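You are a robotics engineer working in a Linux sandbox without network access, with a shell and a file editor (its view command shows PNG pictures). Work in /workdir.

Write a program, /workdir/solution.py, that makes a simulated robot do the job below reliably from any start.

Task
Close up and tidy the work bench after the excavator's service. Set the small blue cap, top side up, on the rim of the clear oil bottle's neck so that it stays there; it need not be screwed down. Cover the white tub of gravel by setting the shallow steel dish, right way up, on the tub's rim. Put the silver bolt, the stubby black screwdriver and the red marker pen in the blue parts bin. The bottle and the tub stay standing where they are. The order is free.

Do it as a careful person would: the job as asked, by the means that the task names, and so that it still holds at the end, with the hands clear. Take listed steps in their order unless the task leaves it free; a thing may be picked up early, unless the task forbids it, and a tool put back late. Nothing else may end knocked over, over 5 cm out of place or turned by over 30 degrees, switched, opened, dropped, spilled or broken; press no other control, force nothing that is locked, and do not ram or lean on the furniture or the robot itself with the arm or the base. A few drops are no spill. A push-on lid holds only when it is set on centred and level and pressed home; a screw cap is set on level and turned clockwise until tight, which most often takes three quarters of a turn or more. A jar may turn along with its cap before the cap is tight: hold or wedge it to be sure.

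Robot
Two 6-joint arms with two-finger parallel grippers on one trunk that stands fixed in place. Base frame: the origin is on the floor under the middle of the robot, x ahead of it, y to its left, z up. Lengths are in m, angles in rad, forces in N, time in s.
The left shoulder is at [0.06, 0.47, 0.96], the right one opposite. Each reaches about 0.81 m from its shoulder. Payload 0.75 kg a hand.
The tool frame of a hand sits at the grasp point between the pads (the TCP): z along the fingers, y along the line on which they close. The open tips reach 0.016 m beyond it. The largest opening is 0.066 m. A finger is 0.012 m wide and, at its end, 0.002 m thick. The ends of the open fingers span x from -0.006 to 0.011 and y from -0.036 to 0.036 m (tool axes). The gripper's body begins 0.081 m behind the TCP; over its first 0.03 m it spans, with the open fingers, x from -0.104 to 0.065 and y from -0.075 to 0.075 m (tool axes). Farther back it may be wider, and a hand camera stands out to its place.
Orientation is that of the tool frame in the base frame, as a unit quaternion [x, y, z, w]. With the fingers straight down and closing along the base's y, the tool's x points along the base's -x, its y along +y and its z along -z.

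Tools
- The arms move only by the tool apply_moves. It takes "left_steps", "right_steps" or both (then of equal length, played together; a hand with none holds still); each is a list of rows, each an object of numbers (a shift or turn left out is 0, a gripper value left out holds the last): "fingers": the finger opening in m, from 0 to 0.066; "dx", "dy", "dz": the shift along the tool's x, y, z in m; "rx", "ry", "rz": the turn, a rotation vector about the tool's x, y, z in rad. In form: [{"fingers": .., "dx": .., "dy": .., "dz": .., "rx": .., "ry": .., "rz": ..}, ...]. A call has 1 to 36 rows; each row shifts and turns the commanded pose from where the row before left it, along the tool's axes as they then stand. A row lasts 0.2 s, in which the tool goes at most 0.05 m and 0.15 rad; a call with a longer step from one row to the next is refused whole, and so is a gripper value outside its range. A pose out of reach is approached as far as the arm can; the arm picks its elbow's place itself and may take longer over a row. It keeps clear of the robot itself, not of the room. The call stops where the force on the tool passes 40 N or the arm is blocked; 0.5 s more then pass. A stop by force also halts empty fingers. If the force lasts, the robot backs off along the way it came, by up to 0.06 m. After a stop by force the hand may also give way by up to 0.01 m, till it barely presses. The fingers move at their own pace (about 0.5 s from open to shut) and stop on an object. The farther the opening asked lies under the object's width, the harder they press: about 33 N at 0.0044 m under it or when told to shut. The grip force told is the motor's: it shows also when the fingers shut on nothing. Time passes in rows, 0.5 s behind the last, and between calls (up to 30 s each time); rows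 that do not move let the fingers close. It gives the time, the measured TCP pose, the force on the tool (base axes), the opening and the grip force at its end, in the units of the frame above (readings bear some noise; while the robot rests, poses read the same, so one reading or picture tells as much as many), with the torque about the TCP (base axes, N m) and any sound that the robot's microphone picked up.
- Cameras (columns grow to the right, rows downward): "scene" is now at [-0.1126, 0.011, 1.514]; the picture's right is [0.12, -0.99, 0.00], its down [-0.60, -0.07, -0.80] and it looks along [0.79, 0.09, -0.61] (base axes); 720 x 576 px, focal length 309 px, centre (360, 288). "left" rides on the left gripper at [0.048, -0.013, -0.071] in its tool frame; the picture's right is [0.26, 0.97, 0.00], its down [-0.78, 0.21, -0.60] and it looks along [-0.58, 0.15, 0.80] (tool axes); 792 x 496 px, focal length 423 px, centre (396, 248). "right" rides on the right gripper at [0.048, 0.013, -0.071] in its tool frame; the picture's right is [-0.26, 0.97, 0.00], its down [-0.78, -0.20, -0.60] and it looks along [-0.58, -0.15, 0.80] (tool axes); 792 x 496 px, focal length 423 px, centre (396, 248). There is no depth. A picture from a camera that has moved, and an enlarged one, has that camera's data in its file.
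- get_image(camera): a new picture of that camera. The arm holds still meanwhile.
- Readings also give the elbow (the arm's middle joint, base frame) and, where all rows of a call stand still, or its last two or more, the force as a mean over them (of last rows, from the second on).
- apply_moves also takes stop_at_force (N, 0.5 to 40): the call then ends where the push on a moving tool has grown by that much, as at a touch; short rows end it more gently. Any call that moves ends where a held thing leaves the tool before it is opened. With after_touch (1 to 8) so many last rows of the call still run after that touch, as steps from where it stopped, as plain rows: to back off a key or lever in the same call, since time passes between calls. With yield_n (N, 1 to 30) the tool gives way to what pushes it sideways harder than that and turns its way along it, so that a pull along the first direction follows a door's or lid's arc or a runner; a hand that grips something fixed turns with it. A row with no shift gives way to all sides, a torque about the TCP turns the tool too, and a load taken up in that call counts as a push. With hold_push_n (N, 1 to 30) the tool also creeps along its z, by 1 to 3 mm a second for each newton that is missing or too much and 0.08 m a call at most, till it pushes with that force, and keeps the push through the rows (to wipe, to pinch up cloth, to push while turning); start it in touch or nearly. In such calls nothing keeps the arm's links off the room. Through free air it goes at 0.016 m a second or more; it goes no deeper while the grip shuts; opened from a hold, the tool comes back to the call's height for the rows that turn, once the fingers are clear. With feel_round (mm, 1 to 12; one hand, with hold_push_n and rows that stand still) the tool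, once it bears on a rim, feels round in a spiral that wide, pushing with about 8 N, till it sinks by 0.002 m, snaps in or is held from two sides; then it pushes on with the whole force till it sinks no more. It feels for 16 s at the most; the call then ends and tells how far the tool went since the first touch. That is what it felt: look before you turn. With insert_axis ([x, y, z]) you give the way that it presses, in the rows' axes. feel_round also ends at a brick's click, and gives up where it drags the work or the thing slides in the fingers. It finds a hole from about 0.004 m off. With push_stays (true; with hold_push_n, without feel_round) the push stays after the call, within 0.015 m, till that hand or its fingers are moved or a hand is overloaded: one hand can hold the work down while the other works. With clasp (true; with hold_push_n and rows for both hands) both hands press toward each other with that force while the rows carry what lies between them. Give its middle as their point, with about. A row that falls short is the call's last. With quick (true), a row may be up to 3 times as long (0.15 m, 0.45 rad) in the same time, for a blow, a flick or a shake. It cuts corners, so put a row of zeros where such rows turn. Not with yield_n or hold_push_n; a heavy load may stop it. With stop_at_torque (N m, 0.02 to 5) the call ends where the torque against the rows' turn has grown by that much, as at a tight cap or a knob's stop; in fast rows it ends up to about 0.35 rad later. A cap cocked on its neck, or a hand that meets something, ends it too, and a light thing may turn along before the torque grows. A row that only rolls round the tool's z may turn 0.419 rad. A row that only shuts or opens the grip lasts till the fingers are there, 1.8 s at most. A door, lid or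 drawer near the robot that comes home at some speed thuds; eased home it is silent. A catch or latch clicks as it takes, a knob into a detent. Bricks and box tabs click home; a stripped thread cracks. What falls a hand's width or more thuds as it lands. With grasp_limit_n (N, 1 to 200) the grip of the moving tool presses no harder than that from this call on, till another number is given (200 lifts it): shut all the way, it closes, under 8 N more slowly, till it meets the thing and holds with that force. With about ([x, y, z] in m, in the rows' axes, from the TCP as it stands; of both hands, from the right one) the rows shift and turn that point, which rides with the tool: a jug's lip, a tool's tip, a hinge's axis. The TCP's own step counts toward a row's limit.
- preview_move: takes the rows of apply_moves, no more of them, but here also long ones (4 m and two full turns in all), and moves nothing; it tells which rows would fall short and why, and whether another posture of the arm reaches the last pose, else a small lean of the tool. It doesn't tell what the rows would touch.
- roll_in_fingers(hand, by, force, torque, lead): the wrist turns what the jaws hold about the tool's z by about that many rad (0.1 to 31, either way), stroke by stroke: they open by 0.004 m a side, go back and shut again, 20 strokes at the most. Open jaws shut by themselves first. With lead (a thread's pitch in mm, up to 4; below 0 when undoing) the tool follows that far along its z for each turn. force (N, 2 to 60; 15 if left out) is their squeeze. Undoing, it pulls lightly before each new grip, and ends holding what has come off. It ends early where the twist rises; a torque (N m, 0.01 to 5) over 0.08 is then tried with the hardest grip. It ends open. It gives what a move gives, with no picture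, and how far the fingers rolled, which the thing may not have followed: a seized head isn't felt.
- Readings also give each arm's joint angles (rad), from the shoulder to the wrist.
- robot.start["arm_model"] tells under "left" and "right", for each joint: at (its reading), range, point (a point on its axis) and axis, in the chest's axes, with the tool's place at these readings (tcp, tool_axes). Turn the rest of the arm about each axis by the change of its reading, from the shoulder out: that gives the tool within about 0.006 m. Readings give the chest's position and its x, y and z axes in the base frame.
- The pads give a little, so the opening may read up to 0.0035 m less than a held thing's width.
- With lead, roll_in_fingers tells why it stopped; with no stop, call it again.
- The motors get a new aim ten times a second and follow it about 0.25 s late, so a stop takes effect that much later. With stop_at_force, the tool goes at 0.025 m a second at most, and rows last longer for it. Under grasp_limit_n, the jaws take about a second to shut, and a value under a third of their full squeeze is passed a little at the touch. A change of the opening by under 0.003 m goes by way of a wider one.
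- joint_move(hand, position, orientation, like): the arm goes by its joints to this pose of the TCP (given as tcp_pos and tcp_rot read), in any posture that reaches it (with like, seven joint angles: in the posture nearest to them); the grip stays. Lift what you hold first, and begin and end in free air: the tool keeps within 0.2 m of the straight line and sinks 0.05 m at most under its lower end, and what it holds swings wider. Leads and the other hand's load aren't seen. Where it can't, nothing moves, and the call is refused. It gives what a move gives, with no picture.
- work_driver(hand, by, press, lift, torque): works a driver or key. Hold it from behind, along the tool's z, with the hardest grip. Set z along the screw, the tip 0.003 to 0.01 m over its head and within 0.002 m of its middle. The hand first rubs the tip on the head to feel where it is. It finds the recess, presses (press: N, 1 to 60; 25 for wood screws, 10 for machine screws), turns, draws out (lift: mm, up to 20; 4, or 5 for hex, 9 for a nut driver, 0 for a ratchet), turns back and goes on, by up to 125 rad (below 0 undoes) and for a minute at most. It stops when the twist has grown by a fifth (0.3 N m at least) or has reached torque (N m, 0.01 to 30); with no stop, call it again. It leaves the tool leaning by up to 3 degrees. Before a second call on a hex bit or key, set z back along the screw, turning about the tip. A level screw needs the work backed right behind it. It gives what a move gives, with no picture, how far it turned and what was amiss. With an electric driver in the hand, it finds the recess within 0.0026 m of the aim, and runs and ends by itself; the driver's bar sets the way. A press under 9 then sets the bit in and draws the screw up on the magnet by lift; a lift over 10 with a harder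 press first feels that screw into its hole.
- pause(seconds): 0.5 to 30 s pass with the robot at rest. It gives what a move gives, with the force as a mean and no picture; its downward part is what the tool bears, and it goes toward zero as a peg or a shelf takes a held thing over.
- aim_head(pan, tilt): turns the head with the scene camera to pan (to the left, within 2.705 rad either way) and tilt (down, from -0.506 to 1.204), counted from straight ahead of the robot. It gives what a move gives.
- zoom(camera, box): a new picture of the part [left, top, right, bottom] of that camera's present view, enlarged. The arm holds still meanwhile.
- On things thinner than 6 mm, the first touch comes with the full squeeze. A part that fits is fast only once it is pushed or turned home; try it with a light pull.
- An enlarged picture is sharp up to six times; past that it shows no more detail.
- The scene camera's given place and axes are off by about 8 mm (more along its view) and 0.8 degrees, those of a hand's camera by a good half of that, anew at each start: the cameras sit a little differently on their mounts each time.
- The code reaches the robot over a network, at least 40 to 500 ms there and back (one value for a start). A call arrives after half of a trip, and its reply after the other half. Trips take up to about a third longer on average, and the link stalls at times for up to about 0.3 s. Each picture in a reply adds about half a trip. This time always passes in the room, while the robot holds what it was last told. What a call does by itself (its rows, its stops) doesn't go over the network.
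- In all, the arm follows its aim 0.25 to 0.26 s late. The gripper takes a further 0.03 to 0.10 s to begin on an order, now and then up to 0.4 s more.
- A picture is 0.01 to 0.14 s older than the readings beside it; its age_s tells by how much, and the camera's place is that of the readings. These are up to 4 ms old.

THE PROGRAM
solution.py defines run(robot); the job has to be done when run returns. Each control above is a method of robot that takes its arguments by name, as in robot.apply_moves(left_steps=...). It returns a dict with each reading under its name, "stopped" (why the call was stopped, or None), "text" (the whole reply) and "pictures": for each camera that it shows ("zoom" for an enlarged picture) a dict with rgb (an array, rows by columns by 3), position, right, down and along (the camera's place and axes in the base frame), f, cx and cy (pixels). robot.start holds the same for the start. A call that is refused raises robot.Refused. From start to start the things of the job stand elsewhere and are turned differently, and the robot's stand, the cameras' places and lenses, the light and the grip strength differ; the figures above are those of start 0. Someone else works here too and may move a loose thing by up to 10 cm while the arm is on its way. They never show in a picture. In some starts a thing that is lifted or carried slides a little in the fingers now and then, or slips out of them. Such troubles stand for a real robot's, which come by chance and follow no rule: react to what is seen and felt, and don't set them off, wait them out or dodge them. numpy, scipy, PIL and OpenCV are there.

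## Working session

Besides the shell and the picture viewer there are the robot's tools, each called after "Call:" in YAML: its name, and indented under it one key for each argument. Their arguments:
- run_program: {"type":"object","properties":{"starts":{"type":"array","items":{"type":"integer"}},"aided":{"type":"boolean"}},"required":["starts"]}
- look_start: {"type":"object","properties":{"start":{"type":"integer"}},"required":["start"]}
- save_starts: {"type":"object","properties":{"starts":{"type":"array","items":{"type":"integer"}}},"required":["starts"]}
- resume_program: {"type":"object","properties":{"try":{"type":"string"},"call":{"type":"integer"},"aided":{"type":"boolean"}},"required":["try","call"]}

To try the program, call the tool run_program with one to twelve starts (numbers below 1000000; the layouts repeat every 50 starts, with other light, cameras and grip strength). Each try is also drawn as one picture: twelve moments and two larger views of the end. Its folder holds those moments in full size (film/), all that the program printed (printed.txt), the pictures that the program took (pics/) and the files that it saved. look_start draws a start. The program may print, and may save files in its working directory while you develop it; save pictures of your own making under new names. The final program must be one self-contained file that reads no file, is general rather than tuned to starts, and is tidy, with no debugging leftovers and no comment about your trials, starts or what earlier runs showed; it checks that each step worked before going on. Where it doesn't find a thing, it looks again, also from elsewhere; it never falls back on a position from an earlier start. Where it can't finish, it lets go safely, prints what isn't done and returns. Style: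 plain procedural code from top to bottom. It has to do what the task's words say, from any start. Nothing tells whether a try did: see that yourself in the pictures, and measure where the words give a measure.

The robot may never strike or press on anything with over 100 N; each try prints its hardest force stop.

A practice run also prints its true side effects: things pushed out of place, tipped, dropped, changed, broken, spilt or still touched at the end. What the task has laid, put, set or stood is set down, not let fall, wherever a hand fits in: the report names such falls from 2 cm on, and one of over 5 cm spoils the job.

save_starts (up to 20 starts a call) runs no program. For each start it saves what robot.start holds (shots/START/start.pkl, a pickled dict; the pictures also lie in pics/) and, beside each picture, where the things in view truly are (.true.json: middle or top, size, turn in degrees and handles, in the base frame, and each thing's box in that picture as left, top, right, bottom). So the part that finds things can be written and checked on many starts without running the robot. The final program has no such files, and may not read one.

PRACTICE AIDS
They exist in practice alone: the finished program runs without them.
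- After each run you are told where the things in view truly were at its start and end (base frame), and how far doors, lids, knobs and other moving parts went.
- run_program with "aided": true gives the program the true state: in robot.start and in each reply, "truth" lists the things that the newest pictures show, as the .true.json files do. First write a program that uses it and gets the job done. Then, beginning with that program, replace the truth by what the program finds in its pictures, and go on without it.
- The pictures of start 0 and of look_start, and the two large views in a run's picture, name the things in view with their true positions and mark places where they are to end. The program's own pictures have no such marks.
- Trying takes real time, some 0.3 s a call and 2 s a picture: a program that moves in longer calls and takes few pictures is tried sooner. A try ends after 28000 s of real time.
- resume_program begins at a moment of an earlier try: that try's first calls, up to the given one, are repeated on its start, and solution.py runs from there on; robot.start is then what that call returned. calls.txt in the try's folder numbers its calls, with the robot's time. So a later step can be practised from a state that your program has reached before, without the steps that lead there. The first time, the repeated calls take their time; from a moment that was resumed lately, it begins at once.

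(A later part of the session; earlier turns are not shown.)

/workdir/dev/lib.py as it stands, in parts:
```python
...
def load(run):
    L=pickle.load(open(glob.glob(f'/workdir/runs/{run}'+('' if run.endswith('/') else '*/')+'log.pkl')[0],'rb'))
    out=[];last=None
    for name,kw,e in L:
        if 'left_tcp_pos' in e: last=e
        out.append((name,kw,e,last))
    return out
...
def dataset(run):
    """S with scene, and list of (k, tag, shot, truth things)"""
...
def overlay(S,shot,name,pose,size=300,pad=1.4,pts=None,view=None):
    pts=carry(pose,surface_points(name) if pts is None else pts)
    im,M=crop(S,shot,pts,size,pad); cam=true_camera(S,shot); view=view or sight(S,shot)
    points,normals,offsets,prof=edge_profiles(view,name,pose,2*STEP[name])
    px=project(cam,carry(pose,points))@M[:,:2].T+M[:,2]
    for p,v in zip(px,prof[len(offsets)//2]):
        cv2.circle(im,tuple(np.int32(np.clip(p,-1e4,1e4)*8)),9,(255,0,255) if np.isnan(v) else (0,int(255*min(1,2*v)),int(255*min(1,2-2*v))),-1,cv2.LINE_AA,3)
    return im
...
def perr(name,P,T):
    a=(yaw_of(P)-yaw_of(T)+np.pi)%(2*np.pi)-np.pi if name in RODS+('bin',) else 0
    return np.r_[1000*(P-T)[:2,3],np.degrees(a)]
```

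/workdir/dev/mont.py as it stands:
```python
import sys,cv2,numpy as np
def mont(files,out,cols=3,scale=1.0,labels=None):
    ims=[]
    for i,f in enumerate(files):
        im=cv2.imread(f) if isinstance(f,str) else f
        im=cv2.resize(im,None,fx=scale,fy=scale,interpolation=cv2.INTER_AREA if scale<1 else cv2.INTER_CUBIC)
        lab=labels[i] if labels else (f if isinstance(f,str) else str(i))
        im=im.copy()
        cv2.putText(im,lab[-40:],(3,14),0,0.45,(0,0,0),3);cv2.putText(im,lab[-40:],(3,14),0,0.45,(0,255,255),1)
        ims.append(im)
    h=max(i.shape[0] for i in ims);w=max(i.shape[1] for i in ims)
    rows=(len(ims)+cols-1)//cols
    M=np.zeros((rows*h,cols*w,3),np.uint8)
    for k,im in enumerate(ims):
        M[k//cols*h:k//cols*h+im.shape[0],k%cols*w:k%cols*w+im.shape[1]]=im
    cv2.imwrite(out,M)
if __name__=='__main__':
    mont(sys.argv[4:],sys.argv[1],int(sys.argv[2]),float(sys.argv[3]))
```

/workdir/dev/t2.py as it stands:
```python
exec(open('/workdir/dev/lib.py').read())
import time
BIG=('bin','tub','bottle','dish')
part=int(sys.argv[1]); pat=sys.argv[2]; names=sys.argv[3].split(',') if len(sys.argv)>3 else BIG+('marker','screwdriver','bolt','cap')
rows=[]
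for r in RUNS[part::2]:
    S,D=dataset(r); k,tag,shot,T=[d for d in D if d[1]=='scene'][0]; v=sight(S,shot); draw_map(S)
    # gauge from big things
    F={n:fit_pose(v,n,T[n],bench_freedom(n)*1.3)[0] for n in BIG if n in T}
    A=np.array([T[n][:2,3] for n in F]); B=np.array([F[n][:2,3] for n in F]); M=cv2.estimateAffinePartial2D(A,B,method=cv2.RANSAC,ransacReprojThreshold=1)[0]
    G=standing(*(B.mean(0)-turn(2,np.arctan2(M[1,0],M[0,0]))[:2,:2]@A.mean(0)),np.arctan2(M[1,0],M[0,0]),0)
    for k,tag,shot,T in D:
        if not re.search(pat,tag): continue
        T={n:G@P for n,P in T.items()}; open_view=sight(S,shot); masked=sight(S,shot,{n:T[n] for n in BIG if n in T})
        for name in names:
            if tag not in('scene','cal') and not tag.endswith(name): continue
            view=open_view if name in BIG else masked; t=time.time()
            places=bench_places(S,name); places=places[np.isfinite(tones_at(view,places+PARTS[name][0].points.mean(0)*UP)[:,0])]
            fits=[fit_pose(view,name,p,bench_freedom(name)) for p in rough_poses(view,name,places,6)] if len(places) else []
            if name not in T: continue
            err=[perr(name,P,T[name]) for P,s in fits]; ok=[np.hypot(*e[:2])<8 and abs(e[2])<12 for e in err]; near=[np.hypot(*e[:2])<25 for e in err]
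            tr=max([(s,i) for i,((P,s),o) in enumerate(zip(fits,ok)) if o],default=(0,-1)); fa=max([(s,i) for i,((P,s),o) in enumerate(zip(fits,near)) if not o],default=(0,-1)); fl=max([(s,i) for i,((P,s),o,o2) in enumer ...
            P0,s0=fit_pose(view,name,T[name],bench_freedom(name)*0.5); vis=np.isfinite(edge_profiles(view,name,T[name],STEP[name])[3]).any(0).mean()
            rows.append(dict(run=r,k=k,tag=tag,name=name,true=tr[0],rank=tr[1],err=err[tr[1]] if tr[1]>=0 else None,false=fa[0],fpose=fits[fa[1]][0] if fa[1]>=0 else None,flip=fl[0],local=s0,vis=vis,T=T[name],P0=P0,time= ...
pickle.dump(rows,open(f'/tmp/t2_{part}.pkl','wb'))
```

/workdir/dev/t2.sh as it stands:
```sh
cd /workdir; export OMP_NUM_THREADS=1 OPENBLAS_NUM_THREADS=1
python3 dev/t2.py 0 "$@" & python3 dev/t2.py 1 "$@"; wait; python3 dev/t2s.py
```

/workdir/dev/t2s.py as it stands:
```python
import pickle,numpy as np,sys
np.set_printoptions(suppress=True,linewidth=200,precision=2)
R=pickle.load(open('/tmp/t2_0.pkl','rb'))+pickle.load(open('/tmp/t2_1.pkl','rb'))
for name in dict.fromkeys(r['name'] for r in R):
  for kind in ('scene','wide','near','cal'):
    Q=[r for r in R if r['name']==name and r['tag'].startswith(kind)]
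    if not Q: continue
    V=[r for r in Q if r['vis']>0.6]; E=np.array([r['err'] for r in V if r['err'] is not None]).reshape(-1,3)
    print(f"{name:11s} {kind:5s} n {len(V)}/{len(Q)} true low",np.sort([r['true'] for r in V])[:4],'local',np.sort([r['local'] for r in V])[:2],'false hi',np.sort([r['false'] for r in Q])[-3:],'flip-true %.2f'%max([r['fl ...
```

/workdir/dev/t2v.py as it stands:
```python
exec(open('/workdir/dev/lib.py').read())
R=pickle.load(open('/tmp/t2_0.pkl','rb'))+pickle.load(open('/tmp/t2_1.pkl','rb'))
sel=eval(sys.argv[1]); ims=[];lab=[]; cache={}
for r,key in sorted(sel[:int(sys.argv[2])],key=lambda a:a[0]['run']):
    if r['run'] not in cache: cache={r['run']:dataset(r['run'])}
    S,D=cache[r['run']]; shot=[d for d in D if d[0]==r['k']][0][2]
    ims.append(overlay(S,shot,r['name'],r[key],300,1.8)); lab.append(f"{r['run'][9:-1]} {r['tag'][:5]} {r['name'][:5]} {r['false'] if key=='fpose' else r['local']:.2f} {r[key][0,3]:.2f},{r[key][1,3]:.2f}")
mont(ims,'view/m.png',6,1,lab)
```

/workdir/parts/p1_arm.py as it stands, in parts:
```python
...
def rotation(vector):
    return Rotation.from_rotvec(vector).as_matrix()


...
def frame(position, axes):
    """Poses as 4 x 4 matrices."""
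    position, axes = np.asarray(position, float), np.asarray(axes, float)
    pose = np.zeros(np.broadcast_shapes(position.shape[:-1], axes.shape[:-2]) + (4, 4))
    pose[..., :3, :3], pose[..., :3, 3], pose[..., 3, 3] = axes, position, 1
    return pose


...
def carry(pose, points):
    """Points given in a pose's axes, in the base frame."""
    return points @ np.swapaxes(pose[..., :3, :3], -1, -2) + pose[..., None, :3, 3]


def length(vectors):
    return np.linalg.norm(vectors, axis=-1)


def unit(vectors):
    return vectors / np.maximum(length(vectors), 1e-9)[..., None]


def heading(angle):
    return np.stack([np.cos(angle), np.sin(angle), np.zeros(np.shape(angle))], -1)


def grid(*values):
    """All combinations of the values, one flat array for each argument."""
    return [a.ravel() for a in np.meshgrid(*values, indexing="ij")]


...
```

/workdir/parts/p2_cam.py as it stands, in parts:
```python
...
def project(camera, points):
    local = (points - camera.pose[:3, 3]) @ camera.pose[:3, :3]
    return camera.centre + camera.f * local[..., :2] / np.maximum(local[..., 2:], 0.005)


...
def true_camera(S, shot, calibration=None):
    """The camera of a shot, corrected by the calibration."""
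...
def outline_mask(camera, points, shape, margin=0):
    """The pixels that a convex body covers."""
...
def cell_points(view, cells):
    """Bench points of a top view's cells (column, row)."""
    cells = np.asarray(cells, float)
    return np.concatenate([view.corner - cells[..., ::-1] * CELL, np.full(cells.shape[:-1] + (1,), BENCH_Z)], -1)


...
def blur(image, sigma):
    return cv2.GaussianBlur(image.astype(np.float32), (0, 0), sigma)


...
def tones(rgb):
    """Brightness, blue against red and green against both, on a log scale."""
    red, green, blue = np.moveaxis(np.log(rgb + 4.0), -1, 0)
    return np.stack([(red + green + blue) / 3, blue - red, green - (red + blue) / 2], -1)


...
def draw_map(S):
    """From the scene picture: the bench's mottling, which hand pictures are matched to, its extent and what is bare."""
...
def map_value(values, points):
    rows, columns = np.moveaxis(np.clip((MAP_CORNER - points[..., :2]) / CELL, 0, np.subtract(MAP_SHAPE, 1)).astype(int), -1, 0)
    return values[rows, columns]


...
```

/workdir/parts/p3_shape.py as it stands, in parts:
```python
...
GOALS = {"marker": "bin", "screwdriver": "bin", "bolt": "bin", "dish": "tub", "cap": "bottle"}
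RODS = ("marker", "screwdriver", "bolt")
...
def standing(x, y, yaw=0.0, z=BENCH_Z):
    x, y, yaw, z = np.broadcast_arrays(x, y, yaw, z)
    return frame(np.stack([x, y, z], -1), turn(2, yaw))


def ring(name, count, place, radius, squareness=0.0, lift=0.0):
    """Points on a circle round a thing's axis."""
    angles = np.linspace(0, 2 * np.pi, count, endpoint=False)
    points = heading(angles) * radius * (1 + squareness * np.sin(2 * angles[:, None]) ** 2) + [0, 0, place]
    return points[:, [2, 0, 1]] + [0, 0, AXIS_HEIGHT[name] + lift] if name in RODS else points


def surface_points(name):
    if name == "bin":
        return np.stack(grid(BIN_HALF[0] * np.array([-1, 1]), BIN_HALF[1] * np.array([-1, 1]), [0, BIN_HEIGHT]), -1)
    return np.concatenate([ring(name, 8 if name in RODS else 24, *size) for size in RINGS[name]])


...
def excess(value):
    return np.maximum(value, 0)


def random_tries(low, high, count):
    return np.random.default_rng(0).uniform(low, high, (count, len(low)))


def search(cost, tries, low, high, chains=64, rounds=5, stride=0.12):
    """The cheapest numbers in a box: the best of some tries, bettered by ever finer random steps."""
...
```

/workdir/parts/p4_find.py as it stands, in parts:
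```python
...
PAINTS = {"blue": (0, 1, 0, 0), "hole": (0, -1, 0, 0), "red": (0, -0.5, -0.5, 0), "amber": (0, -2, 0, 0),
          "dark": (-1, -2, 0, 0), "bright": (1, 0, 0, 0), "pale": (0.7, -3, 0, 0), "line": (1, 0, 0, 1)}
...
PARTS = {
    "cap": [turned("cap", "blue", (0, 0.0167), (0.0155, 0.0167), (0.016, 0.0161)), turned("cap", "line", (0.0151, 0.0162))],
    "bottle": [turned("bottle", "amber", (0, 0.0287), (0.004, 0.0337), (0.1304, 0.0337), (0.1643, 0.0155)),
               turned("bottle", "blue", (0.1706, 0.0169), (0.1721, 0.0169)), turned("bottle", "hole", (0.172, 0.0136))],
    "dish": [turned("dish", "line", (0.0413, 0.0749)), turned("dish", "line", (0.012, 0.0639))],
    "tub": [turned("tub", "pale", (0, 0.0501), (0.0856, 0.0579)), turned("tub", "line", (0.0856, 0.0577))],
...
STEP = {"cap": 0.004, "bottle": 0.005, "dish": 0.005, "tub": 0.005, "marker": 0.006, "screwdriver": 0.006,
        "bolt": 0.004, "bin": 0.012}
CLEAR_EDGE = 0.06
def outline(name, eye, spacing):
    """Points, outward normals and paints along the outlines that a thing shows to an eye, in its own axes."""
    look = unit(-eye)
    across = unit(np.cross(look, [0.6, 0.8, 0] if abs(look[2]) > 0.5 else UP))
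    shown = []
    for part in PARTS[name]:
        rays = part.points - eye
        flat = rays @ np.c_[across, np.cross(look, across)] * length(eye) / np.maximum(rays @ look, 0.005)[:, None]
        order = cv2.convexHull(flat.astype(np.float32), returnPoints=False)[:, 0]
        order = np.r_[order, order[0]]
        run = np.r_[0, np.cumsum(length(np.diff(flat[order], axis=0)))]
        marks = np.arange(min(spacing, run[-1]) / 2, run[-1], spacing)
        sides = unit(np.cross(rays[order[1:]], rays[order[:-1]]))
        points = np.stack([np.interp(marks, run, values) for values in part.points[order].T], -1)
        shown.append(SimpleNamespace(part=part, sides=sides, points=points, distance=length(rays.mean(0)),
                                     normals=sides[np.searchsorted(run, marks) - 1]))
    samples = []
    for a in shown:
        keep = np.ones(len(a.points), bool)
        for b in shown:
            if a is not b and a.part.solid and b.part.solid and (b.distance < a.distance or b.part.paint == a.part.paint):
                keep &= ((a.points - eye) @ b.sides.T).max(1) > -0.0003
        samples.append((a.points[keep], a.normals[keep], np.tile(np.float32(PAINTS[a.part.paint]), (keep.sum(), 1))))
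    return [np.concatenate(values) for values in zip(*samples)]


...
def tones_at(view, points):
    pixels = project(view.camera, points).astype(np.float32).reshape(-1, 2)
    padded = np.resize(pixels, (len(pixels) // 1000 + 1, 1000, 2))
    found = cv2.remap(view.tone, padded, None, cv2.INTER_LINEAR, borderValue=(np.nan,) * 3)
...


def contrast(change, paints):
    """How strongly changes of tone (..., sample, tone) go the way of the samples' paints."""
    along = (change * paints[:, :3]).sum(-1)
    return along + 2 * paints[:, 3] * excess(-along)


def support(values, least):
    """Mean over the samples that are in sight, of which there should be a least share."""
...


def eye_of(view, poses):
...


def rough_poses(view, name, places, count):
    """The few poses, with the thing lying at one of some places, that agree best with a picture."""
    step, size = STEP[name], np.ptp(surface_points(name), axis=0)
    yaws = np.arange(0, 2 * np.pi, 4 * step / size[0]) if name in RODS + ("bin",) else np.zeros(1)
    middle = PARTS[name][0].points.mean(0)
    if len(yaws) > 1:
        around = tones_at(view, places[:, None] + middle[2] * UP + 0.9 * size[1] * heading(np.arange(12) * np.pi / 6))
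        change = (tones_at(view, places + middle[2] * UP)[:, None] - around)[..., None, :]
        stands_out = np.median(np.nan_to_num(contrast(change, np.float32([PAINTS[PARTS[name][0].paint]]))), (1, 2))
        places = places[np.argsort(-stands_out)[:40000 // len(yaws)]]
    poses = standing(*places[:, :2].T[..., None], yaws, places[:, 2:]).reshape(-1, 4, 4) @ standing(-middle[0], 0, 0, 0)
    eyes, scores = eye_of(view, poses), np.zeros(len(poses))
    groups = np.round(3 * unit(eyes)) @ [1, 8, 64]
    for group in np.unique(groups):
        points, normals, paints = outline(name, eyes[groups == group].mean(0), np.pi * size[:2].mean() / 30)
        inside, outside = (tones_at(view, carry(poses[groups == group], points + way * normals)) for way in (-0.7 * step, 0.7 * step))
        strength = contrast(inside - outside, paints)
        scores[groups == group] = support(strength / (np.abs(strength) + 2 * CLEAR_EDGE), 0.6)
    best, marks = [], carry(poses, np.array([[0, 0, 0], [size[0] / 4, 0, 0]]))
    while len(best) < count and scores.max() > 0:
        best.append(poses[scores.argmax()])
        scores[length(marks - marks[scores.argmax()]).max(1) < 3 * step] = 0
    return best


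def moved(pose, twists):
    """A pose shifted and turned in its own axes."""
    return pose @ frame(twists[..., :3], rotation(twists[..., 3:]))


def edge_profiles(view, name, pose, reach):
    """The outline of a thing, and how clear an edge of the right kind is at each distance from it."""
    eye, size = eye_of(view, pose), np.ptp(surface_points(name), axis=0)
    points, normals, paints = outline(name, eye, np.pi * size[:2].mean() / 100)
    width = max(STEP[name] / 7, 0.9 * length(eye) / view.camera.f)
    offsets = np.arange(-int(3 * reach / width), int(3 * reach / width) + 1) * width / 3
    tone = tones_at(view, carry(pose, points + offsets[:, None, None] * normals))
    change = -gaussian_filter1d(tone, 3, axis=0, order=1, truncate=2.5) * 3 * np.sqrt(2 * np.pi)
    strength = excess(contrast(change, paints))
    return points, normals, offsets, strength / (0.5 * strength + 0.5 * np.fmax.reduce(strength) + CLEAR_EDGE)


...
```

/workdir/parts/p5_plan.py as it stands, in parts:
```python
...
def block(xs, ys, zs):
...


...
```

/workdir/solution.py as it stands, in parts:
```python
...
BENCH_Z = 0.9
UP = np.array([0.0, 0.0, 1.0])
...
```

View /workdir/view/m.png

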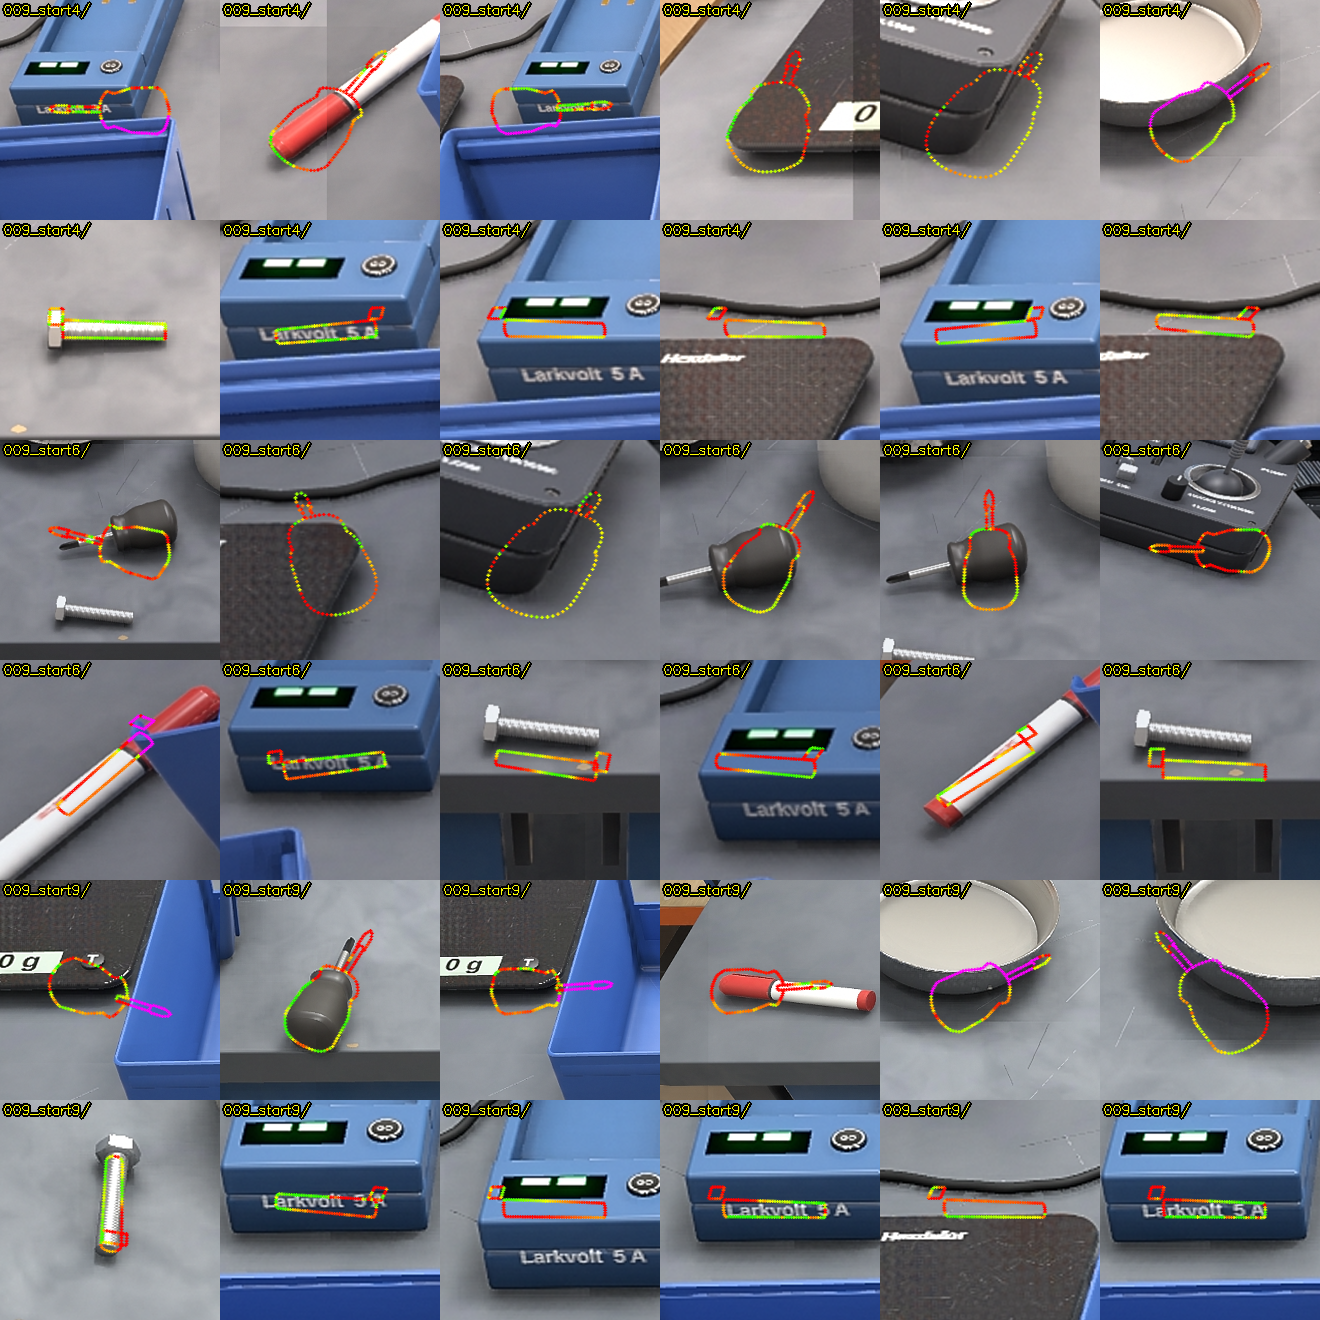

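```bash
cd /workdir; python3 - <<'E'
s=open('parts/p4_find.py').read()
a=s.index('def rough_poses'); b=s.index('def moved')
s=s[:a]+'''def edge_maps(tone, paint, spread):
    """For each of twelve directions, how clear an edge of a paint faces that way within some pixels."""
    slopes = -2.5 * np.stack(np.gradient(blur(tone @ paint[:3], 0.7))[::-1], -1)
    hidden, slopes = np.isnan(slopes[..., 0]), np.nan_to_num(slopes)
    size = length(slopes) + 1e-6
    clearness = size / (0.5 * size + 0.5 * cv2.dilate(size, np.ones((4 * spread + 1,) * 2)) + CLEAR_EDGE)
    maps = []
    for direction in np.float32(heading(np.arange(12) * np.pi / 6)[:, :2]):
        facing = np.square(np.square(contrast((slopes @ direction / size)[..., None], np.float32([1, paint[3]]))))
        maps.append(blur(cv2.dilate(clearness * facing, np.ones((2 * spread - 1,) * 2)), 0.5 * spread))
    return np.pad(np.where(hidden, np.nan, maps), ((0, 0), (1, 1), (1, 1)), constant_values=np.nan)


def likely_places(view, name, places, count):
    """The places at which something of a thing's main colour stands out most from what is round it."""
    part = PARTS[name][0]
    levels = places[:, None] + np.array([[0.5], [0.8]]) * surface_points(name)[:, 2].max() * UP
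    around = levels[:, :1] + 0.9 * np.ptp(surface_points(name)[:, 1]) * heading(np.arange(12) * np.pi / 6)
    change = tones_at(view, levels)[:, :, None] - tones_at(view, around)[:, None]
    stands_out = np.median(np.nan_to_num(change @ PAINTS[part.paint][:3], nan=0.1), 2).max(1)
    return places[np.argsort(-stands_out)[:count]]


def rough_poses(view, name, places, count):
    """The few poses, with the thing lying at one of some places, that agree best with a picture."""
    step, size = STEP[name], np.ptp(surface_points(name), axis=0)
    places = places[np.isfinite(tones_at(view, places[:, None] + np.array([[0], [size[2]]]) * UP)).any((1, 2))]
    if len(places) == 0:
        return []
    yaws = np.arange(0, 2 * np.pi, 3 * step / size[0]) if name in RODS + ("bin",) else np.zeros(1)
    if len(yaws) > 1:
        places = likely_places(view, name, places, 70000 // len(yaws))
    poses = standing(*places[:, :2].T[..., None], yaws, places[:, 2:]).reshape(-1, 4, 4)
    poses = poses @ standing(-PARTS[name][0].points[:, 0].mean(), 0, 0, 0)
    eyes, scores = eye_of(view, poses), np.zeros(len(poses))
    scale = min(1, 5 * np.median(length(eyes)) / (step * view.camera.f))
    tone = cv2.resize(view.tone, None, fx=scale, fy=scale, interpolation=cv2.INTER_AREA)
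    kinds = sorted({part.paint for part in PARTS[name]})
    maps = np.array([edge_maps(tone, np.float32(PAINTS[kind]), 3) for kind in kinds])
    groups = np.round(3 * unit(eyes)) @ [1, 8, 64]
    for group in np.unique(groups):
        points, normals, paints = outline(name, eyes[groups == group].mean(0), np.pi * size[:2].mean() / 36)
        on, off = (scale * project(view.camera, carry(poses[groups == group], p)) for p in (points, points + 0.001 * normals))
        facing = np.round(np.arctan2(*np.moveaxis(off - on, -1, 0)[::-1]) * 6 / np.pi).astype(int) % 12
        columns, rows = np.moveaxis(np.clip(on + 1 + scale / 2, 0, np.array(maps.shape[:1:-1]) - 1).astype(int), -1, 0)
        scores[groups == group] = support(maps[np.searchsorted(kinds, paints), facing, rows, columns], 0.6)
    best, marks = [], carry(poses, np.array([[0, 0, 0], [size[0] / 4, 0, 0]]))
    while len(best) < count and scores.max() > 0:
        best.append(poses[scores.argmax()])
        scores[length(marks - marks[scores.argmax()]).max(1) < 2 * step] = 0
    return best


'''+s[b:]
s=s.replace("np.tile(np.float32(PAINTS[a.part.paint]), (keep.sum(), 1))","np.repeat(a.part.paint, keep.sum())")
s=s.replace("strength = excess(contrast(change, paints))","strength = contrast(change, np.float32([PAINTS[paint] for paint in paints]))")
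s=s.replace("    along = (change * paints[:, :3]).sum(-1)\n    return along + 2 * paints[:, 3] * excess(-along)","    along = (change * paints[..., :-1]).sum(-1)\n    return excess(along) + paints[..., -1] * excess(-along)")
open('parts/p4_find.py','w').write(s)
s=open('dev/t2.py').read()
s=s.replace("; places=places[np.isfinite(tones_at(view,places+PARTS[name][0].points.mean(0)*UP)[:,0])]","")
open('dev/t2.py','w').write(s)
E
time bash dev/t2.sh 'scene|wide|near';  python3 dev/t2v.py "[(r,'P0') for r in R if r['true']<max(r['false'],r['flip'])+0.05 and r['vis']>0.6]" 24
```

```text
bin         scene n 12/12 true low [0.71 0.71 0.73 0.73] local [0.7  0.71] false hi [0.53 0.55 0.57] flip-true -0.02 rank 1 err [1.3 1.3 0.8] 2.8s
bin         wide  n 12/12 true low [0.68 0.69 0.72 0.72] local [0.69 0.69] false hi [0.57 0.59 0.64] flip-true -0.00 rank 3 err [3.9 2.3 1.2] 2.8s
tub         scene n 12/12 true low [0.7  0.73 0.74 0.74] local [0.71 0.73] false hi [0.36 0.37 0.39] flip-true -0.70 rank 3 err [0.2 0.6 0. ] 4.8s
tub         wide  n 12/12 true low [0.67 0.67 0.73 0.76] local [0.67 0.67] false hi [0.4  0.41 0.46] flip-true -0.67 rank 0 err [1.4 0.9 0. ] 0.8s
bottle      scene n 12/12 true low [0.67 0.68 0.74 0.74] local [0.68 0.71] false hi [0.32 0.32 0.33] flip-true -0.37 rank 1 err [0.5 0.7 0. ] 5.3s
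bottle      wide  n 12/12 true low [0.74 0.74 0.74 0.75] local [0.75 0.75] false hi [0.32 0.35 0.42] flip-true -0.52 rank 3 err [0.7 1.  0. ] 1.5s
dish        scene n 12/12 true low [0.6  0.63 0.67 0.68] local [0.64 0.66] false hi [0.36 0.36 0.36] flip-true -0.60 rank 4 err [1.3 0.9 0. ] 1.7s
dish        wide  n 13/13 true low [0.63 0.64 0.65 0.65] local [0.63 0.64] false hi [0.46 0.48 0.48] flip-true -0.52 rank 4 err [1.5 0.8 0. ] 0.5s
dish        near  n 9/13 true low [0.   0.58 0.61 0.62] local [0.59 0.6 ] false hi [0.37 0.46 0.47] flip-true 0.00 rank 1 err [1.2 1.  0. ] 0.5s
marker      scene n 12/12 true low [0.8  0.83 0.83 0.83] local [0.81 0.83] false hi [0.61 0.65 0.78] flip-true -0.24 rank 2 err [4.4 2.3 0.9] 3.3s
marker      wide  n 12/12 true low [0.   0.81 0.82 0.83] local [0.81 0.83] false hi [0.71 0.72 0.81] flip-true 0.00 rank 0 err [4.3 3.2 0.5] 1.6s
marker      near  n 9/12 true low [0.81 0.82 0.83 0.85] local [0.81 0.83] false hi [0.64 0.65 0.77] flip-true -0.16 rank 4 err [4.2 2.6 0.6] 1.3s
screwdriver scene n 12/12 true low [0.74 0.75 0.76 0.8 ] local [0.67 0.7 ] false hi [0.43 0.43 0.43] flip-true -0.74 rank 1 err [5.3 3.1 8.2] 3.3s
screwdriver wide  n 12/12 true low [0.62 0.73 0.76 0.76] local [0.66 0.7 ] false hi [0.46 0.53 0.57] flip-true -0.44 rank 3 err [4.8 1.7 2.7] 1.4s
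screwdriver near  n 11/11 true low [0.75 0.77 0.78 0.78] local [0.72 0.74] false hi [0.44 0.46 0.54] flip-true -0.43 rank 3 err [5.8 1.5 1. ] 1.2s
bolt        scene n 12/12 true low [0.63 0.69 0.71 0.71] local [0.63 0.69] false hi [0.59 0.59 0.67] flip-true -0.09 rank 1 err [2.7 2.5 3. ] 4.0s
bolt        wide  n 20/22 true low [0.59 0.62 0.65 0.66] local [0.59 0.63] false hi [0.51 0.54 0.6 ] flip-true -0.09 rank 1 err [2.7 2.1 2.5] 1.3s
bolt        near  n 21/22 true low [0.57 0.6  0.63 0.64] local [0.57 0.61] false hi [0.48 0.48 0.57] flip-true -0.02 rank 3 err [3.  2.4 2.6] 1.0s
cap         scene n 9/12 true low [0.78 0.79 0.8  0.8 ] local [0.78 0.79] false hi [0.42 0.43 0.46] flip-true -0.78 rank 0 err [1.4 0.9 0. ] 5.7s
cap         wide  n 12/12 true low [0.78 0.8  0.81 0.82] local [0.78 0.8 ] false hi [0.26 0.27 0.32] flip-true -0.78 rank 4 err [0.8 0.9 0. ] 0.7s
cap         near  n 12/12 true low [0.75 0.78 0.79 0.79] local [0.75 0.77] false hi [0.25 0.25 0.25] flip-true -0.75 rank 5 err [0.8 0.8 0. ] 0.6s
real	5m8.652s
user	7m19.752s
sys	2m40.862s
```

```bash
cd /workdir; cat > parts/p4_find.py <<'E'
# ---------------------------------------------------------------- finding things in pictures

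# A paint tells how the tones change toward the inside of an outline, and whether the other way counts too.
PAINTS = {"blue": (0, 1, 0, 0), "hole": (0, -1, 0, 0), "red": (0, -0.5, -0.5, 0), "amber": (0, -2, 0, 0),
          "dark": (-1, -2, 0, 0), "bright": (1, 0, 0, 0), "pale": (0.7, -3, 0, 0), "line": (1, 0, 0, 1)}


def turned(name, paint, *rings):
    """A convex part of a thing, spanned by rings round its axis."""
    return SimpleNamespace(paint=paint, solid=len(rings) > 1, points=np.concatenate([ring(name, 48, *r) for r in rings]))


def slab(paint, *levels):
    """A convex part of a thing, spanned by rectangles: height, x from and to, y from and to."""
    points = np.array([(x, y, level[0]) for level in levels for x in level[1:3] for y in level[3:]])
    return SimpleNamespace(paint=paint, solid=len(levels) > 1, points=points)


PARTS = {
    "cap": [turned("cap", "blue", (0, 0.0167), (0.0155, 0.0167), (0.016, 0.0161)),
            turned("cap", "line", (0.0151, 0.0162))],
    "bottle": [turned("bottle", "amber", (0, 0.0287), (0.004, 0.0337), (0.1304, 0.0337), (0.1643, 0.0155)),
               turned("bottle", "blue", (0.1706, 0.0169), (0.1721, 0.0169)), turned("bottle", "hole", (0.172, 0.0136))],
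    "dish": [turned("dish", "line", (0.0413, 0.0749)), turned("dish", "line", (0.012, 0.0639)),
             turned("dish", None, (0, 0.055), (0.012, 0.065), (0.0413, 0.0749))],
    "tub": [turned("tub", "pale", (0, 0.0501), (0.0856, 0.0579)), turned("tub", "line", (0.0856, 0.0577))],
    "marker": [turned("marker", "bright", (-0.0586, 0.0084), (0.0193, 0.0084)),
               turned("marker", "red", (0.0217, 0.0091), (0.0675, 0.0085)),
               turned("marker", "red", (-0.0664, 0.0083), (-0.0586, 0.0084))],
    "screwdriver": [turned("screwdriver", "dark", (-0.0482, 0.004), (-0.0435, 0.015, 0.07), (-0.0394, 0.0172, 0.07),
                           (-0.019, 0.0165, 0.07), (-0.005, 0.012, 0.1)),
                    turned("screwdriver", "dark", (-0.007, 0.012, 0.1), (0.001, 0.0133, 0.1), (0.003, 0.011)),
                    turned("screwdriver", "bright", (0.004, 0.002), (0.033, 0.002)),
                    turned("screwdriver", "dark", (0.033, 0.0028), (0.043, 0.0027), (0.048, 0.001))],
    "bolt": [turned("bolt", "bright", (-0.024, 0.0042, 0, 0.0014), (0.0261, 0.0035)),
             slab("bright", (0.0169, -0.029, -0.0228, -0.005, 0.005)),
             turned("bolt", None, (-0.029, 0.009, 0, 0.002), (-0.0228, 0.009, 0, 0.002))],
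    "bin": [slab("blue", (0, -0.112, 0.114, -0.071, 0.071), (0.0655, -0.112, 0.118, -0.071, 0.071)),
            slab("blue", (0, -0.112, -0.11, -0.071, 0.071), (0.124, -0.114, -0.112, -0.074, 0.074)),
            slab("blue", (0, -0.112, 0.114, 0.062, 0.071), (0.124, -0.114, 0.117, 0.066, 0.074)),
            slab("blue", (0, -0.112, 0.114, -0.071, -0.062), (0.124, -0.114, 0.117, -0.074, -0.066))]}
# The step of the search for each thing, and the score from which it counts as seen.
STEP = {"cap": 0.004, "bottle": 0.005, "dish": 0.005, "tub": 0.005, "marker": 0.006, "screwdriver": 0.006,
        "bolt": 0.004, "bin": 0.012}
SEEN_FROM = {"cap": 0.6, "bottle": 0.55, "dish": 0.53, "tub": 0.55, "marker": 0.7, "screwdriver": 0.6,
             "bolt": 0.56, "bin": 0.66}
CLEAR_EDGE, CHANCE_SCORE = 0.06, 0.35


def size_of(name):
    return np.ptp(surface_points(name), axis=0)


def outline(name, eye, count):
    """Some points, outward normals and paints along the outlines that a thing shows to an eye, in its own axes."""
    look, spacing = unit(-eye), np.pi * size_of(name)[:2].mean() / count
    across = unit(np.cross(look, [0.6, 0.8, 0] if abs(look[2]) > 0.5 else UP))
    shown = []
    for part in PARTS[name]:
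        rays = part.points - eye
        flat = rays @ np.c_[across, np.cross(look, across)] * length(eye) / np.maximum(rays @ look, 0.005)[:, None]
        order = cv2.convexHull(flat.astype(np.float32), returnPoints=False)[:, 0]
        order = np.r_[order, order[0]]
        run = np.r_[0, np.cumsum(length(np.diff(flat[order], axis=0)))]
        marks = np.arange(min(spacing, run[-1]) / 2, run[-1], spacing)
        sides = unit(np.cross(rays[order[1:]], rays[order[:-1]]))
        points = np.stack([np.interp(marks, run, values) for values in part.points[order].T], -1)
        shown.append(SimpleNamespace(paint=part.paint, solid=part.solid, sides=sides, distance=length(rays.mean(0)),
                                     points=points, normals=sides[np.searchsorted(run, marks) - 1]))
    samples = []
    for a in (part for part in shown if part.paint):
        keep = np.ones(len(a.points), bool)
        for b in shown:
            if a is not b and a.solid and b.solid and (b.distance < a.distance or b.paint == a.paint):
                keep &= ((a.points - eye) @ b.sides.T).max(1) > -0.0003
        samples.append((a.points[keep], a.normals[keep], np.repeat(a.paint, keep.sum())))
    return [np.concatenate(values) for values in zip(*samples)]


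def sight(S, shot):
    """A shot made ready for the search: its tones, NaN where nothing is seen, and the tone of the bare bench."""
    view = SimpleNamespace(camera=true_camera(S, shot), tone=tones(blur(shot.rgb, 0.6)))
    view.tone[~shot.seen] = np.nan
    bench = tones_at(view, cell_points(S.map, 8 * np.argwhere(S.map.bare[::8, ::8])[:, ::-1]))
    bench = bench[np.isfinite(bench[:, 0])]
    view.bench = np.median(bench, 0) if len(bench) > 20 else None
    return view


def screened(view, things):
    """A view with what these things cover left out."""
    tone = view.tone.copy()
    for name, pose in things.items():
        for part in PARTS[name]:
            tone[outline_mask(view.camera, carry(pose, part.points), tone.shape[:2], 2)] = np.nan
    return SimpleNamespace(camera=view.camera, tone=tone, bench=view.bench)


def tones_at(view, points):
    pixels = project(view.camera, points).astype(np.float32).reshape(-1, 2)
    padded = np.resize(pixels, (len(pixels) // 1000 + 1, 1000, 2))
    found = cv2.remap(view.tone, padded, None, cv2.INTER_LINEAR, borderValue=(np.nan,) * 3)
    return found.reshape(-1, 3)[:len(pixels)].reshape(points.shape)


def eye_of(view, poses):
    return carry(np.linalg.inv(poses), view.camera.pose[None, :3, 3])[..., 0, :]


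def edge_maps(tone, paint, spread=2):
    """For each of twelve directions, how clear an edge of a paint faces that way within some pixels."""
    down, right = (np.nan_to_num(-2.5 * slope) for slope in np.gradient(blur(tone @ np.float32(paint[:3]), 0.6)))
    size = np.hypot(down, right) + 1e-6
    clearness = size / (0.5 * size + 0.5 * cv2.dilate(size, np.ones((4 * spread + 1,) * 2)) + CLEAR_EDGE)
    maps = np.full((12, tone.shape[0] + 2, tone.shape[1] + 2), np.nan, np.float32)
    for layer, (x, y, _) in zip(maps, np.float32(heading(np.arange(12) * np.pi / 6))):
        facing = (x * right + y * down) / size
        facing = np.square(np.square(facing if paint[3] else excess(facing)))
        layer[1:-1, 1:-1] = blur(cv2.dilate(clearness * facing, np.ones((2 * spread - 1,) * 2)), 0.5 * spread) + 0 * tone[..., 0]
    return maps


def likely_places(view, name, places, count):
    """The places at which something of a thing's main colour stands out most from what is round it."""
    levels = places[:, None] + np.array([[0.5], [0.8]]) * size_of(name)[2] * UP
    around = levels[:, :1] + 0.9 * size_of(name)[1] * heading(np.arange(12) * np.pi / 6)
    inside, outside = (tones_at(view, points) @ np.float32(PAINTS[PARTS[name][0].paint][:3]) for points in (levels, around))
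    stands_out = np.median(np.nan_to_num(np.fmax(*inside.T)[:, None] - outside, nan=0.1), 1)
    return places[np.argsort(-stands_out)[:count]]


def rough_poses(view, name, places, count):
    """The few poses, with the thing lying at one of some places, that agree best with a picture."""
    step, size = STEP[name], size_of(name)
    places = places[np.isfinite(tones_at(view, places[:, None] + np.array([[0], [size[2]]]) * UP)).any((1, 2))]
    if len(places) == 0:
        return []
    yaws = np.arange(0, 2 * np.pi, 3 * step / size[0]) if name in RODS + ("bin",) else np.zeros(1)
    if len(yaws) > 1:
        places = likely_places(view, name, places, 60000 // len(yaws))
    poses = standing(*places[:, :2].T[..., None], yaws, places[:, 2:]).reshape(-1, 4, 4)
    poses = poses @ standing(-PARTS[name][0].points[:, 0].mean(), 0, 0, 0)
    eyes, scores = eye_of(view, poses), np.zeros(len(poses))
    scale = min(1, 3.5 * np.median(length(eyes)) / (step * view.camera.f))
    tone = cv2.resize(view.tone, None, fx=scale, fy=scale, interpolation=cv2.INTER_AREA)
    kinds = sorted({part.paint for part in PARTS[name] if part.paint})
    maps = np.array([edge_maps(tone, PAINTS[kind]) for kind in kinds])
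    groups = np.round(3 * unit(eyes)) @ [1, 8, 64]
    for group in np.unique(groups):
        points, normals, paints = outline(name, eyes[groups == group].mean(0), 36)
        on, off = (scale * project(view.camera, carry(poses[groups == group], p)) for p in (points, points + 0.001 * normals))
        facing = np.round(np.arctan2(*np.moveaxis(off - on, -1, 0)[::-1]) * 6 / np.pi).astype(int) % 12
        columns, rows = np.moveaxis(np.clip(on + 1 + scale / 2, 0, np.array(maps.shape[:1:-1]) - 1).astype(int), -1, 0)
        scores[groups == group] = np.nan_to_num(maps[np.searchsorted(kinds, paints), facing, rows, columns], nan=0.2).mean(1)
    best, marks = [], carry(poses, np.array([[0, 0, 0], [size[0] / 4, 0, 0]]))
    while len(best) < count and scores.max() > 0:
        best.append(poses[scores.argmax()])
        scores[length(marks - marks[scores.argmax()]).max(1) < 2.5 * step] = 0
    return best


def moved(pose, twists):
    """A pose shifted and turned in its own axes."""
    return pose @ frame(twists[..., :3], rotation(twists[..., 3:]))


def edge_profiles(view, name, pose, reach):
    """The outline of a thing, and how clear an edge of the right kind is at each distance from it."""
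    eye = eye_of(view, pose)
    points, normals, paints = outline(name, eye, 100)
    paints = np.float32([PAINTS[paint] for paint in paints])
    width = max(STEP[name] / 7, 0.9 * length(eye) / view.camera.f)
    offsets = np.arange(-int(3 * reach / width), int(3 * reach / width) + 1) * width / 3
    values = (tones_at(view, carry(pose, points + offsets[:, None, None] * normals)) * paints[:, :3]).sum(-1)
    change = -gaussian_filter1d(values, 3, axis=0, order=1, truncate=2.5) * 3 * np.sqrt(2 * np.pi)
    strength = excess(change) + paints[:, 3] * excess(-change)
    return points, normals, offsets, strength / (0.5 * strength + 0.5 * np.fmax.reduce(strength) + CLEAR_EDGE)


def fit_pose(view, name, pose, freedom):
    """The pose near a guess whose outline lies best on a picture's edges, with its score and the share in sight.

    The rows of freedom are the largest shifts and turns tried, in the thing's axes."""
    for span in (1.0, 0.4):
        points, normals, offsets, profiles = edge_profiles(view, name, pose, np.abs(freedom[:, :3]).max() + 2 * STEP[name])
        effects = freedom @ np.c_[normals, np.cross(points, normals)].T
        filled, seen = np.nan_to_num(profiles), np.isfinite(profiles[len(offsets) // 2])

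        def cost(numbers):
            place = np.clip((numbers @ effects - offsets[0]) / (offsets[1] - offsets[0]), 0, len(offsets) - 1.001)
            below, samples = place.astype(int), np.arange(len(points))
            values = filled[below, samples] * (1 - place % 1) + filled[below + 1, samples] * (place % 1)
            return 0.004 * (numbers ** 2).sum(1) - values @ seen / max(seen.sum(), 10)

        high = np.full(len(freedom), span)
        numbers, total = search(cost, np.r_[random_tries(-high, high, 600), [0 * high]], -high, high, 16, 3)
        pose = moved(pose, numbers @ freedom)
    around = tones_at(view, carry(pose, points + (0.001 + 2 * STEP[name]) * normals)[seen])
    return SimpleNamespace(pose=pose, score=-total, share=seen.mean(), merit=seen.mean() * (-total - CHANCE_SCORE),
                           on_bench=bench_share(view, around))


def bench_share(view, tone):
    """The share of some tones that are the bench's, in light or shade."""
    tone = tone[np.isfinite(tone[:, 0])]
    if view.bench is None or len(tone) == 0:
        return 1.0
    return np.mean((np.abs(tone - view.bench) < [0.65, 0.16, 0.08]).all(1))


def bench_freedom(name):
    """How a thing that lies on the bench may be off a rough pose; the screwdriver may tip forward."""
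    step = 1.5 * STEP[name]
    freedom = np.diag([step, step, 0, 0, 0.12, 2 * step / size_of(name)[0]])
    freedom[4, [0, 2]] = -0.002, -0.002
    return freedom[[0, 1] + [5] * (name in RODS + ("bin",)) + [4] * (name == "screwdriver")]


def bench_places(S, name):
    """A grid of places on the bench's top."""
    places = np.stack(grid(np.arange(0.2, 0.8, STEP[name]), np.arange(-0.75, 0.65, STEP[name]), [BENCH_Z]), -1)
    return places[map_value(S.map.bench, places)]


def turn_bin_round(view, pose):
    """The bin's pose with its x toward the end whose wall has the label and the gap, which are not blue."""
    ends = [pose, pose @ standing(0, 0, np.pi, 0)]
    blues = [tones_at(view, carry(end, block((0.114, 0.114, 1), (-0.055, 0.055, 12), (0.03, 0.115, 12))))[:, 1] for end in ends]
    limit = 0.17 + (0.17 if view.bench is None else view.bench[1])
    return ends[int(np.sum(blues[1] < limit) > np.sum(blues[0] < limit) + 3)]
E
python3 - <<'E'
s=open('/workdir/dev/t2.py').read()
a=s.index("        T={n:G@P"); b=s.index("pickle.dump")
s=s[:a]+'''        T={n:G@P for n,P in T.items()}; open_view=sight(S,shot)
        for name in names:
            if tag not in('scene','cal') and not tag.endswith(name): continue
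            if name not in T: continue
            t=time.time(); view=open_view if name in BIG else screened(open_view,{n:T[n] for n in T if n!=name})
            fits=[fit_pose(view,name,p,bench_freedom(name)) for p in rough_poses(view,name,bench_places(S,name),6)]
            if name=='bin':
                for f in fits: f.pose=turn_bin_round(view,f.pose)
            for f in fits: f.err=perr(name,f.pose,T[name]); f.ok=np.hypot(*f.err[:2])<8 and abs(f.err[2])<12
            L=fit_pose(view,name,T[name],bench_freedom(name)*0.7)
            rows.append(dict(run=r,k=k,tag=tag,name=name,fits=fits,local=L,T=T[name],time=time.time()-t))
'''+s[b:]
s=s.replace("v=sight(S,shot); draw_map(S)","draw_map(S); v=sight(S,shot)").replace("bench_freedom(n)*1.3)[0]","bench_freedom(n)*1.3).pose")
open('/workdir/dev/t2.py','w').write(s)
open('/workdir/dev/t2s.py','w').write('''exec(open('/workdir/dev/lib.py').read())
np.set_printoptions(precision=2)
R=pickle.load(open('/tmp/t2_0.pkl','rb'))+pickle.load(open('/tmp/t2_1.pkl','rb'))
for r in R:
    ok=[f for f in r['fits'] if f.share>0.5 and (f.on_bench>0.35 or r['name'] not in GOALS or r['name']=='dish')]
    r['best']=max([f for f in ok if f.score>SEEN_FROM[r['name']]],key=lambda f:f.merit,default=None); r['false']=max([f for f in ok if np.hypot(*f.err[:2])>45],key=lambda f:f.score,default=None)
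if __name__=='__main__' and len(sys.argv)==1:
 for name in dict.fromkeys(r['name'] for r in R):
  for kind in ('scene','wide','near','cal'):
    Q=[r for r in R if r['name']==name and r['tag'].startswith(kind)]
    if not Q: continue
    V=[r for r in Q if r['local'].share>0.6]; E=np.array([r['best'].err for r in Q if r['best'] and r['best'].ok]).reshape(-1,3)
    print(f"{name:11s} {kind:5s} n {len(V)}/{len(Q)} missed",sum(r['best'] is None for r in V),'wrong',sum(not r['best'].ok for r in Q if r['best']),'local',np.sort([r['local'].score for r in V])[:3],'ground',np.sort([r['local'].on_bench for r in V])[:2],'false',np.sort([r['false'].score for r in Q if r['false']])[-3:],'err',np.abs(E).max(0,initial=0).round(1),'%.1fs'%np.mean([r['time'] for r in Q]))
''')
open('/workdir/dev/t2v.py','w').write('''exec(open('/workdir/dev/t2s.py').read())
sel=eval(sys.argv[1]); ims=[];lab=[]; cache={}
for r,f in sorted(sel[:int(sys.argv[2])],key=lambda a:a[0]['run']):
    if r['run'] not in cache: cache={r['run']:dataset(r['run'])}; draw_map(cache[r['run']][0])
    S,D=cache[r['run']]; shot=[d for d in D if d[0]==r['k']][0][2]
    ims.append(overlay(S,shot,r['name'],f.pose,300,1.8)); lab.append(f"{r['run'][9:-1]} {r['tag'][:3]} {r['name'][:4]} {f.score:.2f} s{f.share:.1f} g{f.on_bench:.1f} {f.pose[0,3]:.2f},{f.pose[1,3]:.2f}")
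mont(ims,'view/m.png',6,1,lab)
''')
E
time bash dev/t2.sh 'scene|wide|near'
```

```text
bin         scene n 12/12 missed 0 wrong 0 local [0.8  0.8  0.81] ground [0.66 0.71] false [0.5  0.5  0.53] err [1.1 1.2 0.7] 1.5s
bin         wide  n 9/12 missed 0 wrong 2 local [0.74 0.74 0.8 ] ground [0.71 0.72] false [0.69 0.72 0.78] err [1.5 2.1 1.1] 1.5s
tub         scene n 12/12 missed 0 wrong 0 local [0.71 0.73 0.74] ground [0.77 0.83] false [0.36 0.37 0.39] err [0.2 0.6 0. ] 1.9s
tub         wide  n 12/12 missed 0 wrong 0 local [0.67 0.67 0.74] ground [0.73 0.83] false [0.39 0.42 0.45] err [1.4 0.8 0. ] 0.5s
bottle      scene n 12/12 missed 0 wrong 0 local [0.68 0.7  0.74] ground [0.8  0.85] false [0.31 0.32 0.33] err [0.4 0.7 0. ] 2.2s
bottle      wide  n 12/12 missed 0 wrong 0 local [0.74 0.74 0.75] ground [0.7  0.72] false [0.32 0.35 0.42] err [0.7 0.9 0. ] 0.9s
dish        scene n 12/12 missed 0 wrong 0 local [0.63 0.64 0.68] ground [0.53 0.54] false [0.36 0.36 0.37] err [1.2 0.8 0. ] 0.9s
dish        wide  n 13/13 missed 0 wrong 0 local [0.63 0.63 0.65] ground [0.  0.4] false [0.4  0.43 0.46] err [1.4 0.8 0. ] 0.4s
dish        near  n 4/13 missed 1 wrong 0 local [0.58 0.59 0.65] ground [0.31 0.56] false [0.38 0.44 0.46] err [1.9 1.1 0. ] 0.4s
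marker      scene n 12/12 missed 0 wrong 0 local [0.81 0.83 0.83] ground [0.86 0.9 ] false [0.3  0.34] err [4.3 2.2 0.9] 1.9s
marker      wide  n 12/12 missed 0 wrong 0 local [0.81 0.83 0.83] ground [0.95 0.95] false [0.51 0.54 0.54] err [4.1 3.2 0.5] 1.2s
marker      near  n 7/12 missed 0 wrong 0 local [0.83 0.84 0.84] ground [0.93 0.96] false [0.34 0.41 0.66] err [4.  2.6 0.5] 1.1s
screwdriver scene n 12/12 missed 0 wrong 0 local [0.68 0.72 0.77] ground [0.85 0.95] false [0.45 0.45 0.45] err [5.3 2.7 8.2] 1.8s
screwdriver wide  n 12/12 missed 0 wrong 0 local [0.66 0.71 0.75] ground [0.79 0.85] false [0.49 0.57 0.59] err [4.8 1.7 1.3] 1.0s
screwdriver near  n 11/11 missed 0 wrong 0 local [0.76 0.76 0.77] ground [0.77 0.78] false [0.42 0.48 0.55] err [5.8 1.5 1.2] 0.9s
bolt        scene n 12/12 missed 0 wrong 0 local [0.7  0.71 0.73] ground [0.89 0.95] false [0.52 0.55 0.57] err [2.6 2.3 3. ] 1.9s
bolt        wide  n 19/22 missed 0 wrong 0 local [0.64 0.68 0.7 ] ground [0.87 0.91] false [0.47 0.52 0.53] err [2.7 2.3 2.4] 0.9s
bolt        near  n 21/22 missed 0 wrong 0 local [0.6  0.63 0.68] ground [0.8  0.88] false [0.34 0.4  0.51] err [3.6 2.6 2.7] 0.9s
cap         scene n 9/12 missed 0 wrong 0 local [0.78 0.79 0.8 ] ground [0.87 0.87] false [0.41 0.41 0.43] err [1.3 0.9 0. ] 2.4s
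cap         wide  n 12/12 missed 0 wrong 0 local [0.79 0.8  0.81] ground [0.95 1.  ] false [0.26 0.27 0.3 ] err [0.8 0.8 0. ] 0.5s
cap         near  n 12/12 missed 0 wrong 0 local [0.75 0.77 0.79] ground [0.94 0.98] false [0.25 0.25 0.25] err [0.8 0.7 0. ] 0.4s
real	2m55.313s
user	4m53.550s
sys	0m48.754s
```

```bash
cd /workdir; python3 dev/t2v.py "[(r,r['best']) for r in R if r['best'] and not r['best'].ok]+[(r,r['false']) for r in R if r['false'] and r['false'].score>SEEN_FROM[r['name']]-0.045]+[(r,r['best']) for r in R if r['best'] and abs(r['best'].err[2])>4]+[(r,r['local']) for r in R if r['tag']=='near dish' and not r['best']][:4]" 24
```

```text
(no output)
```

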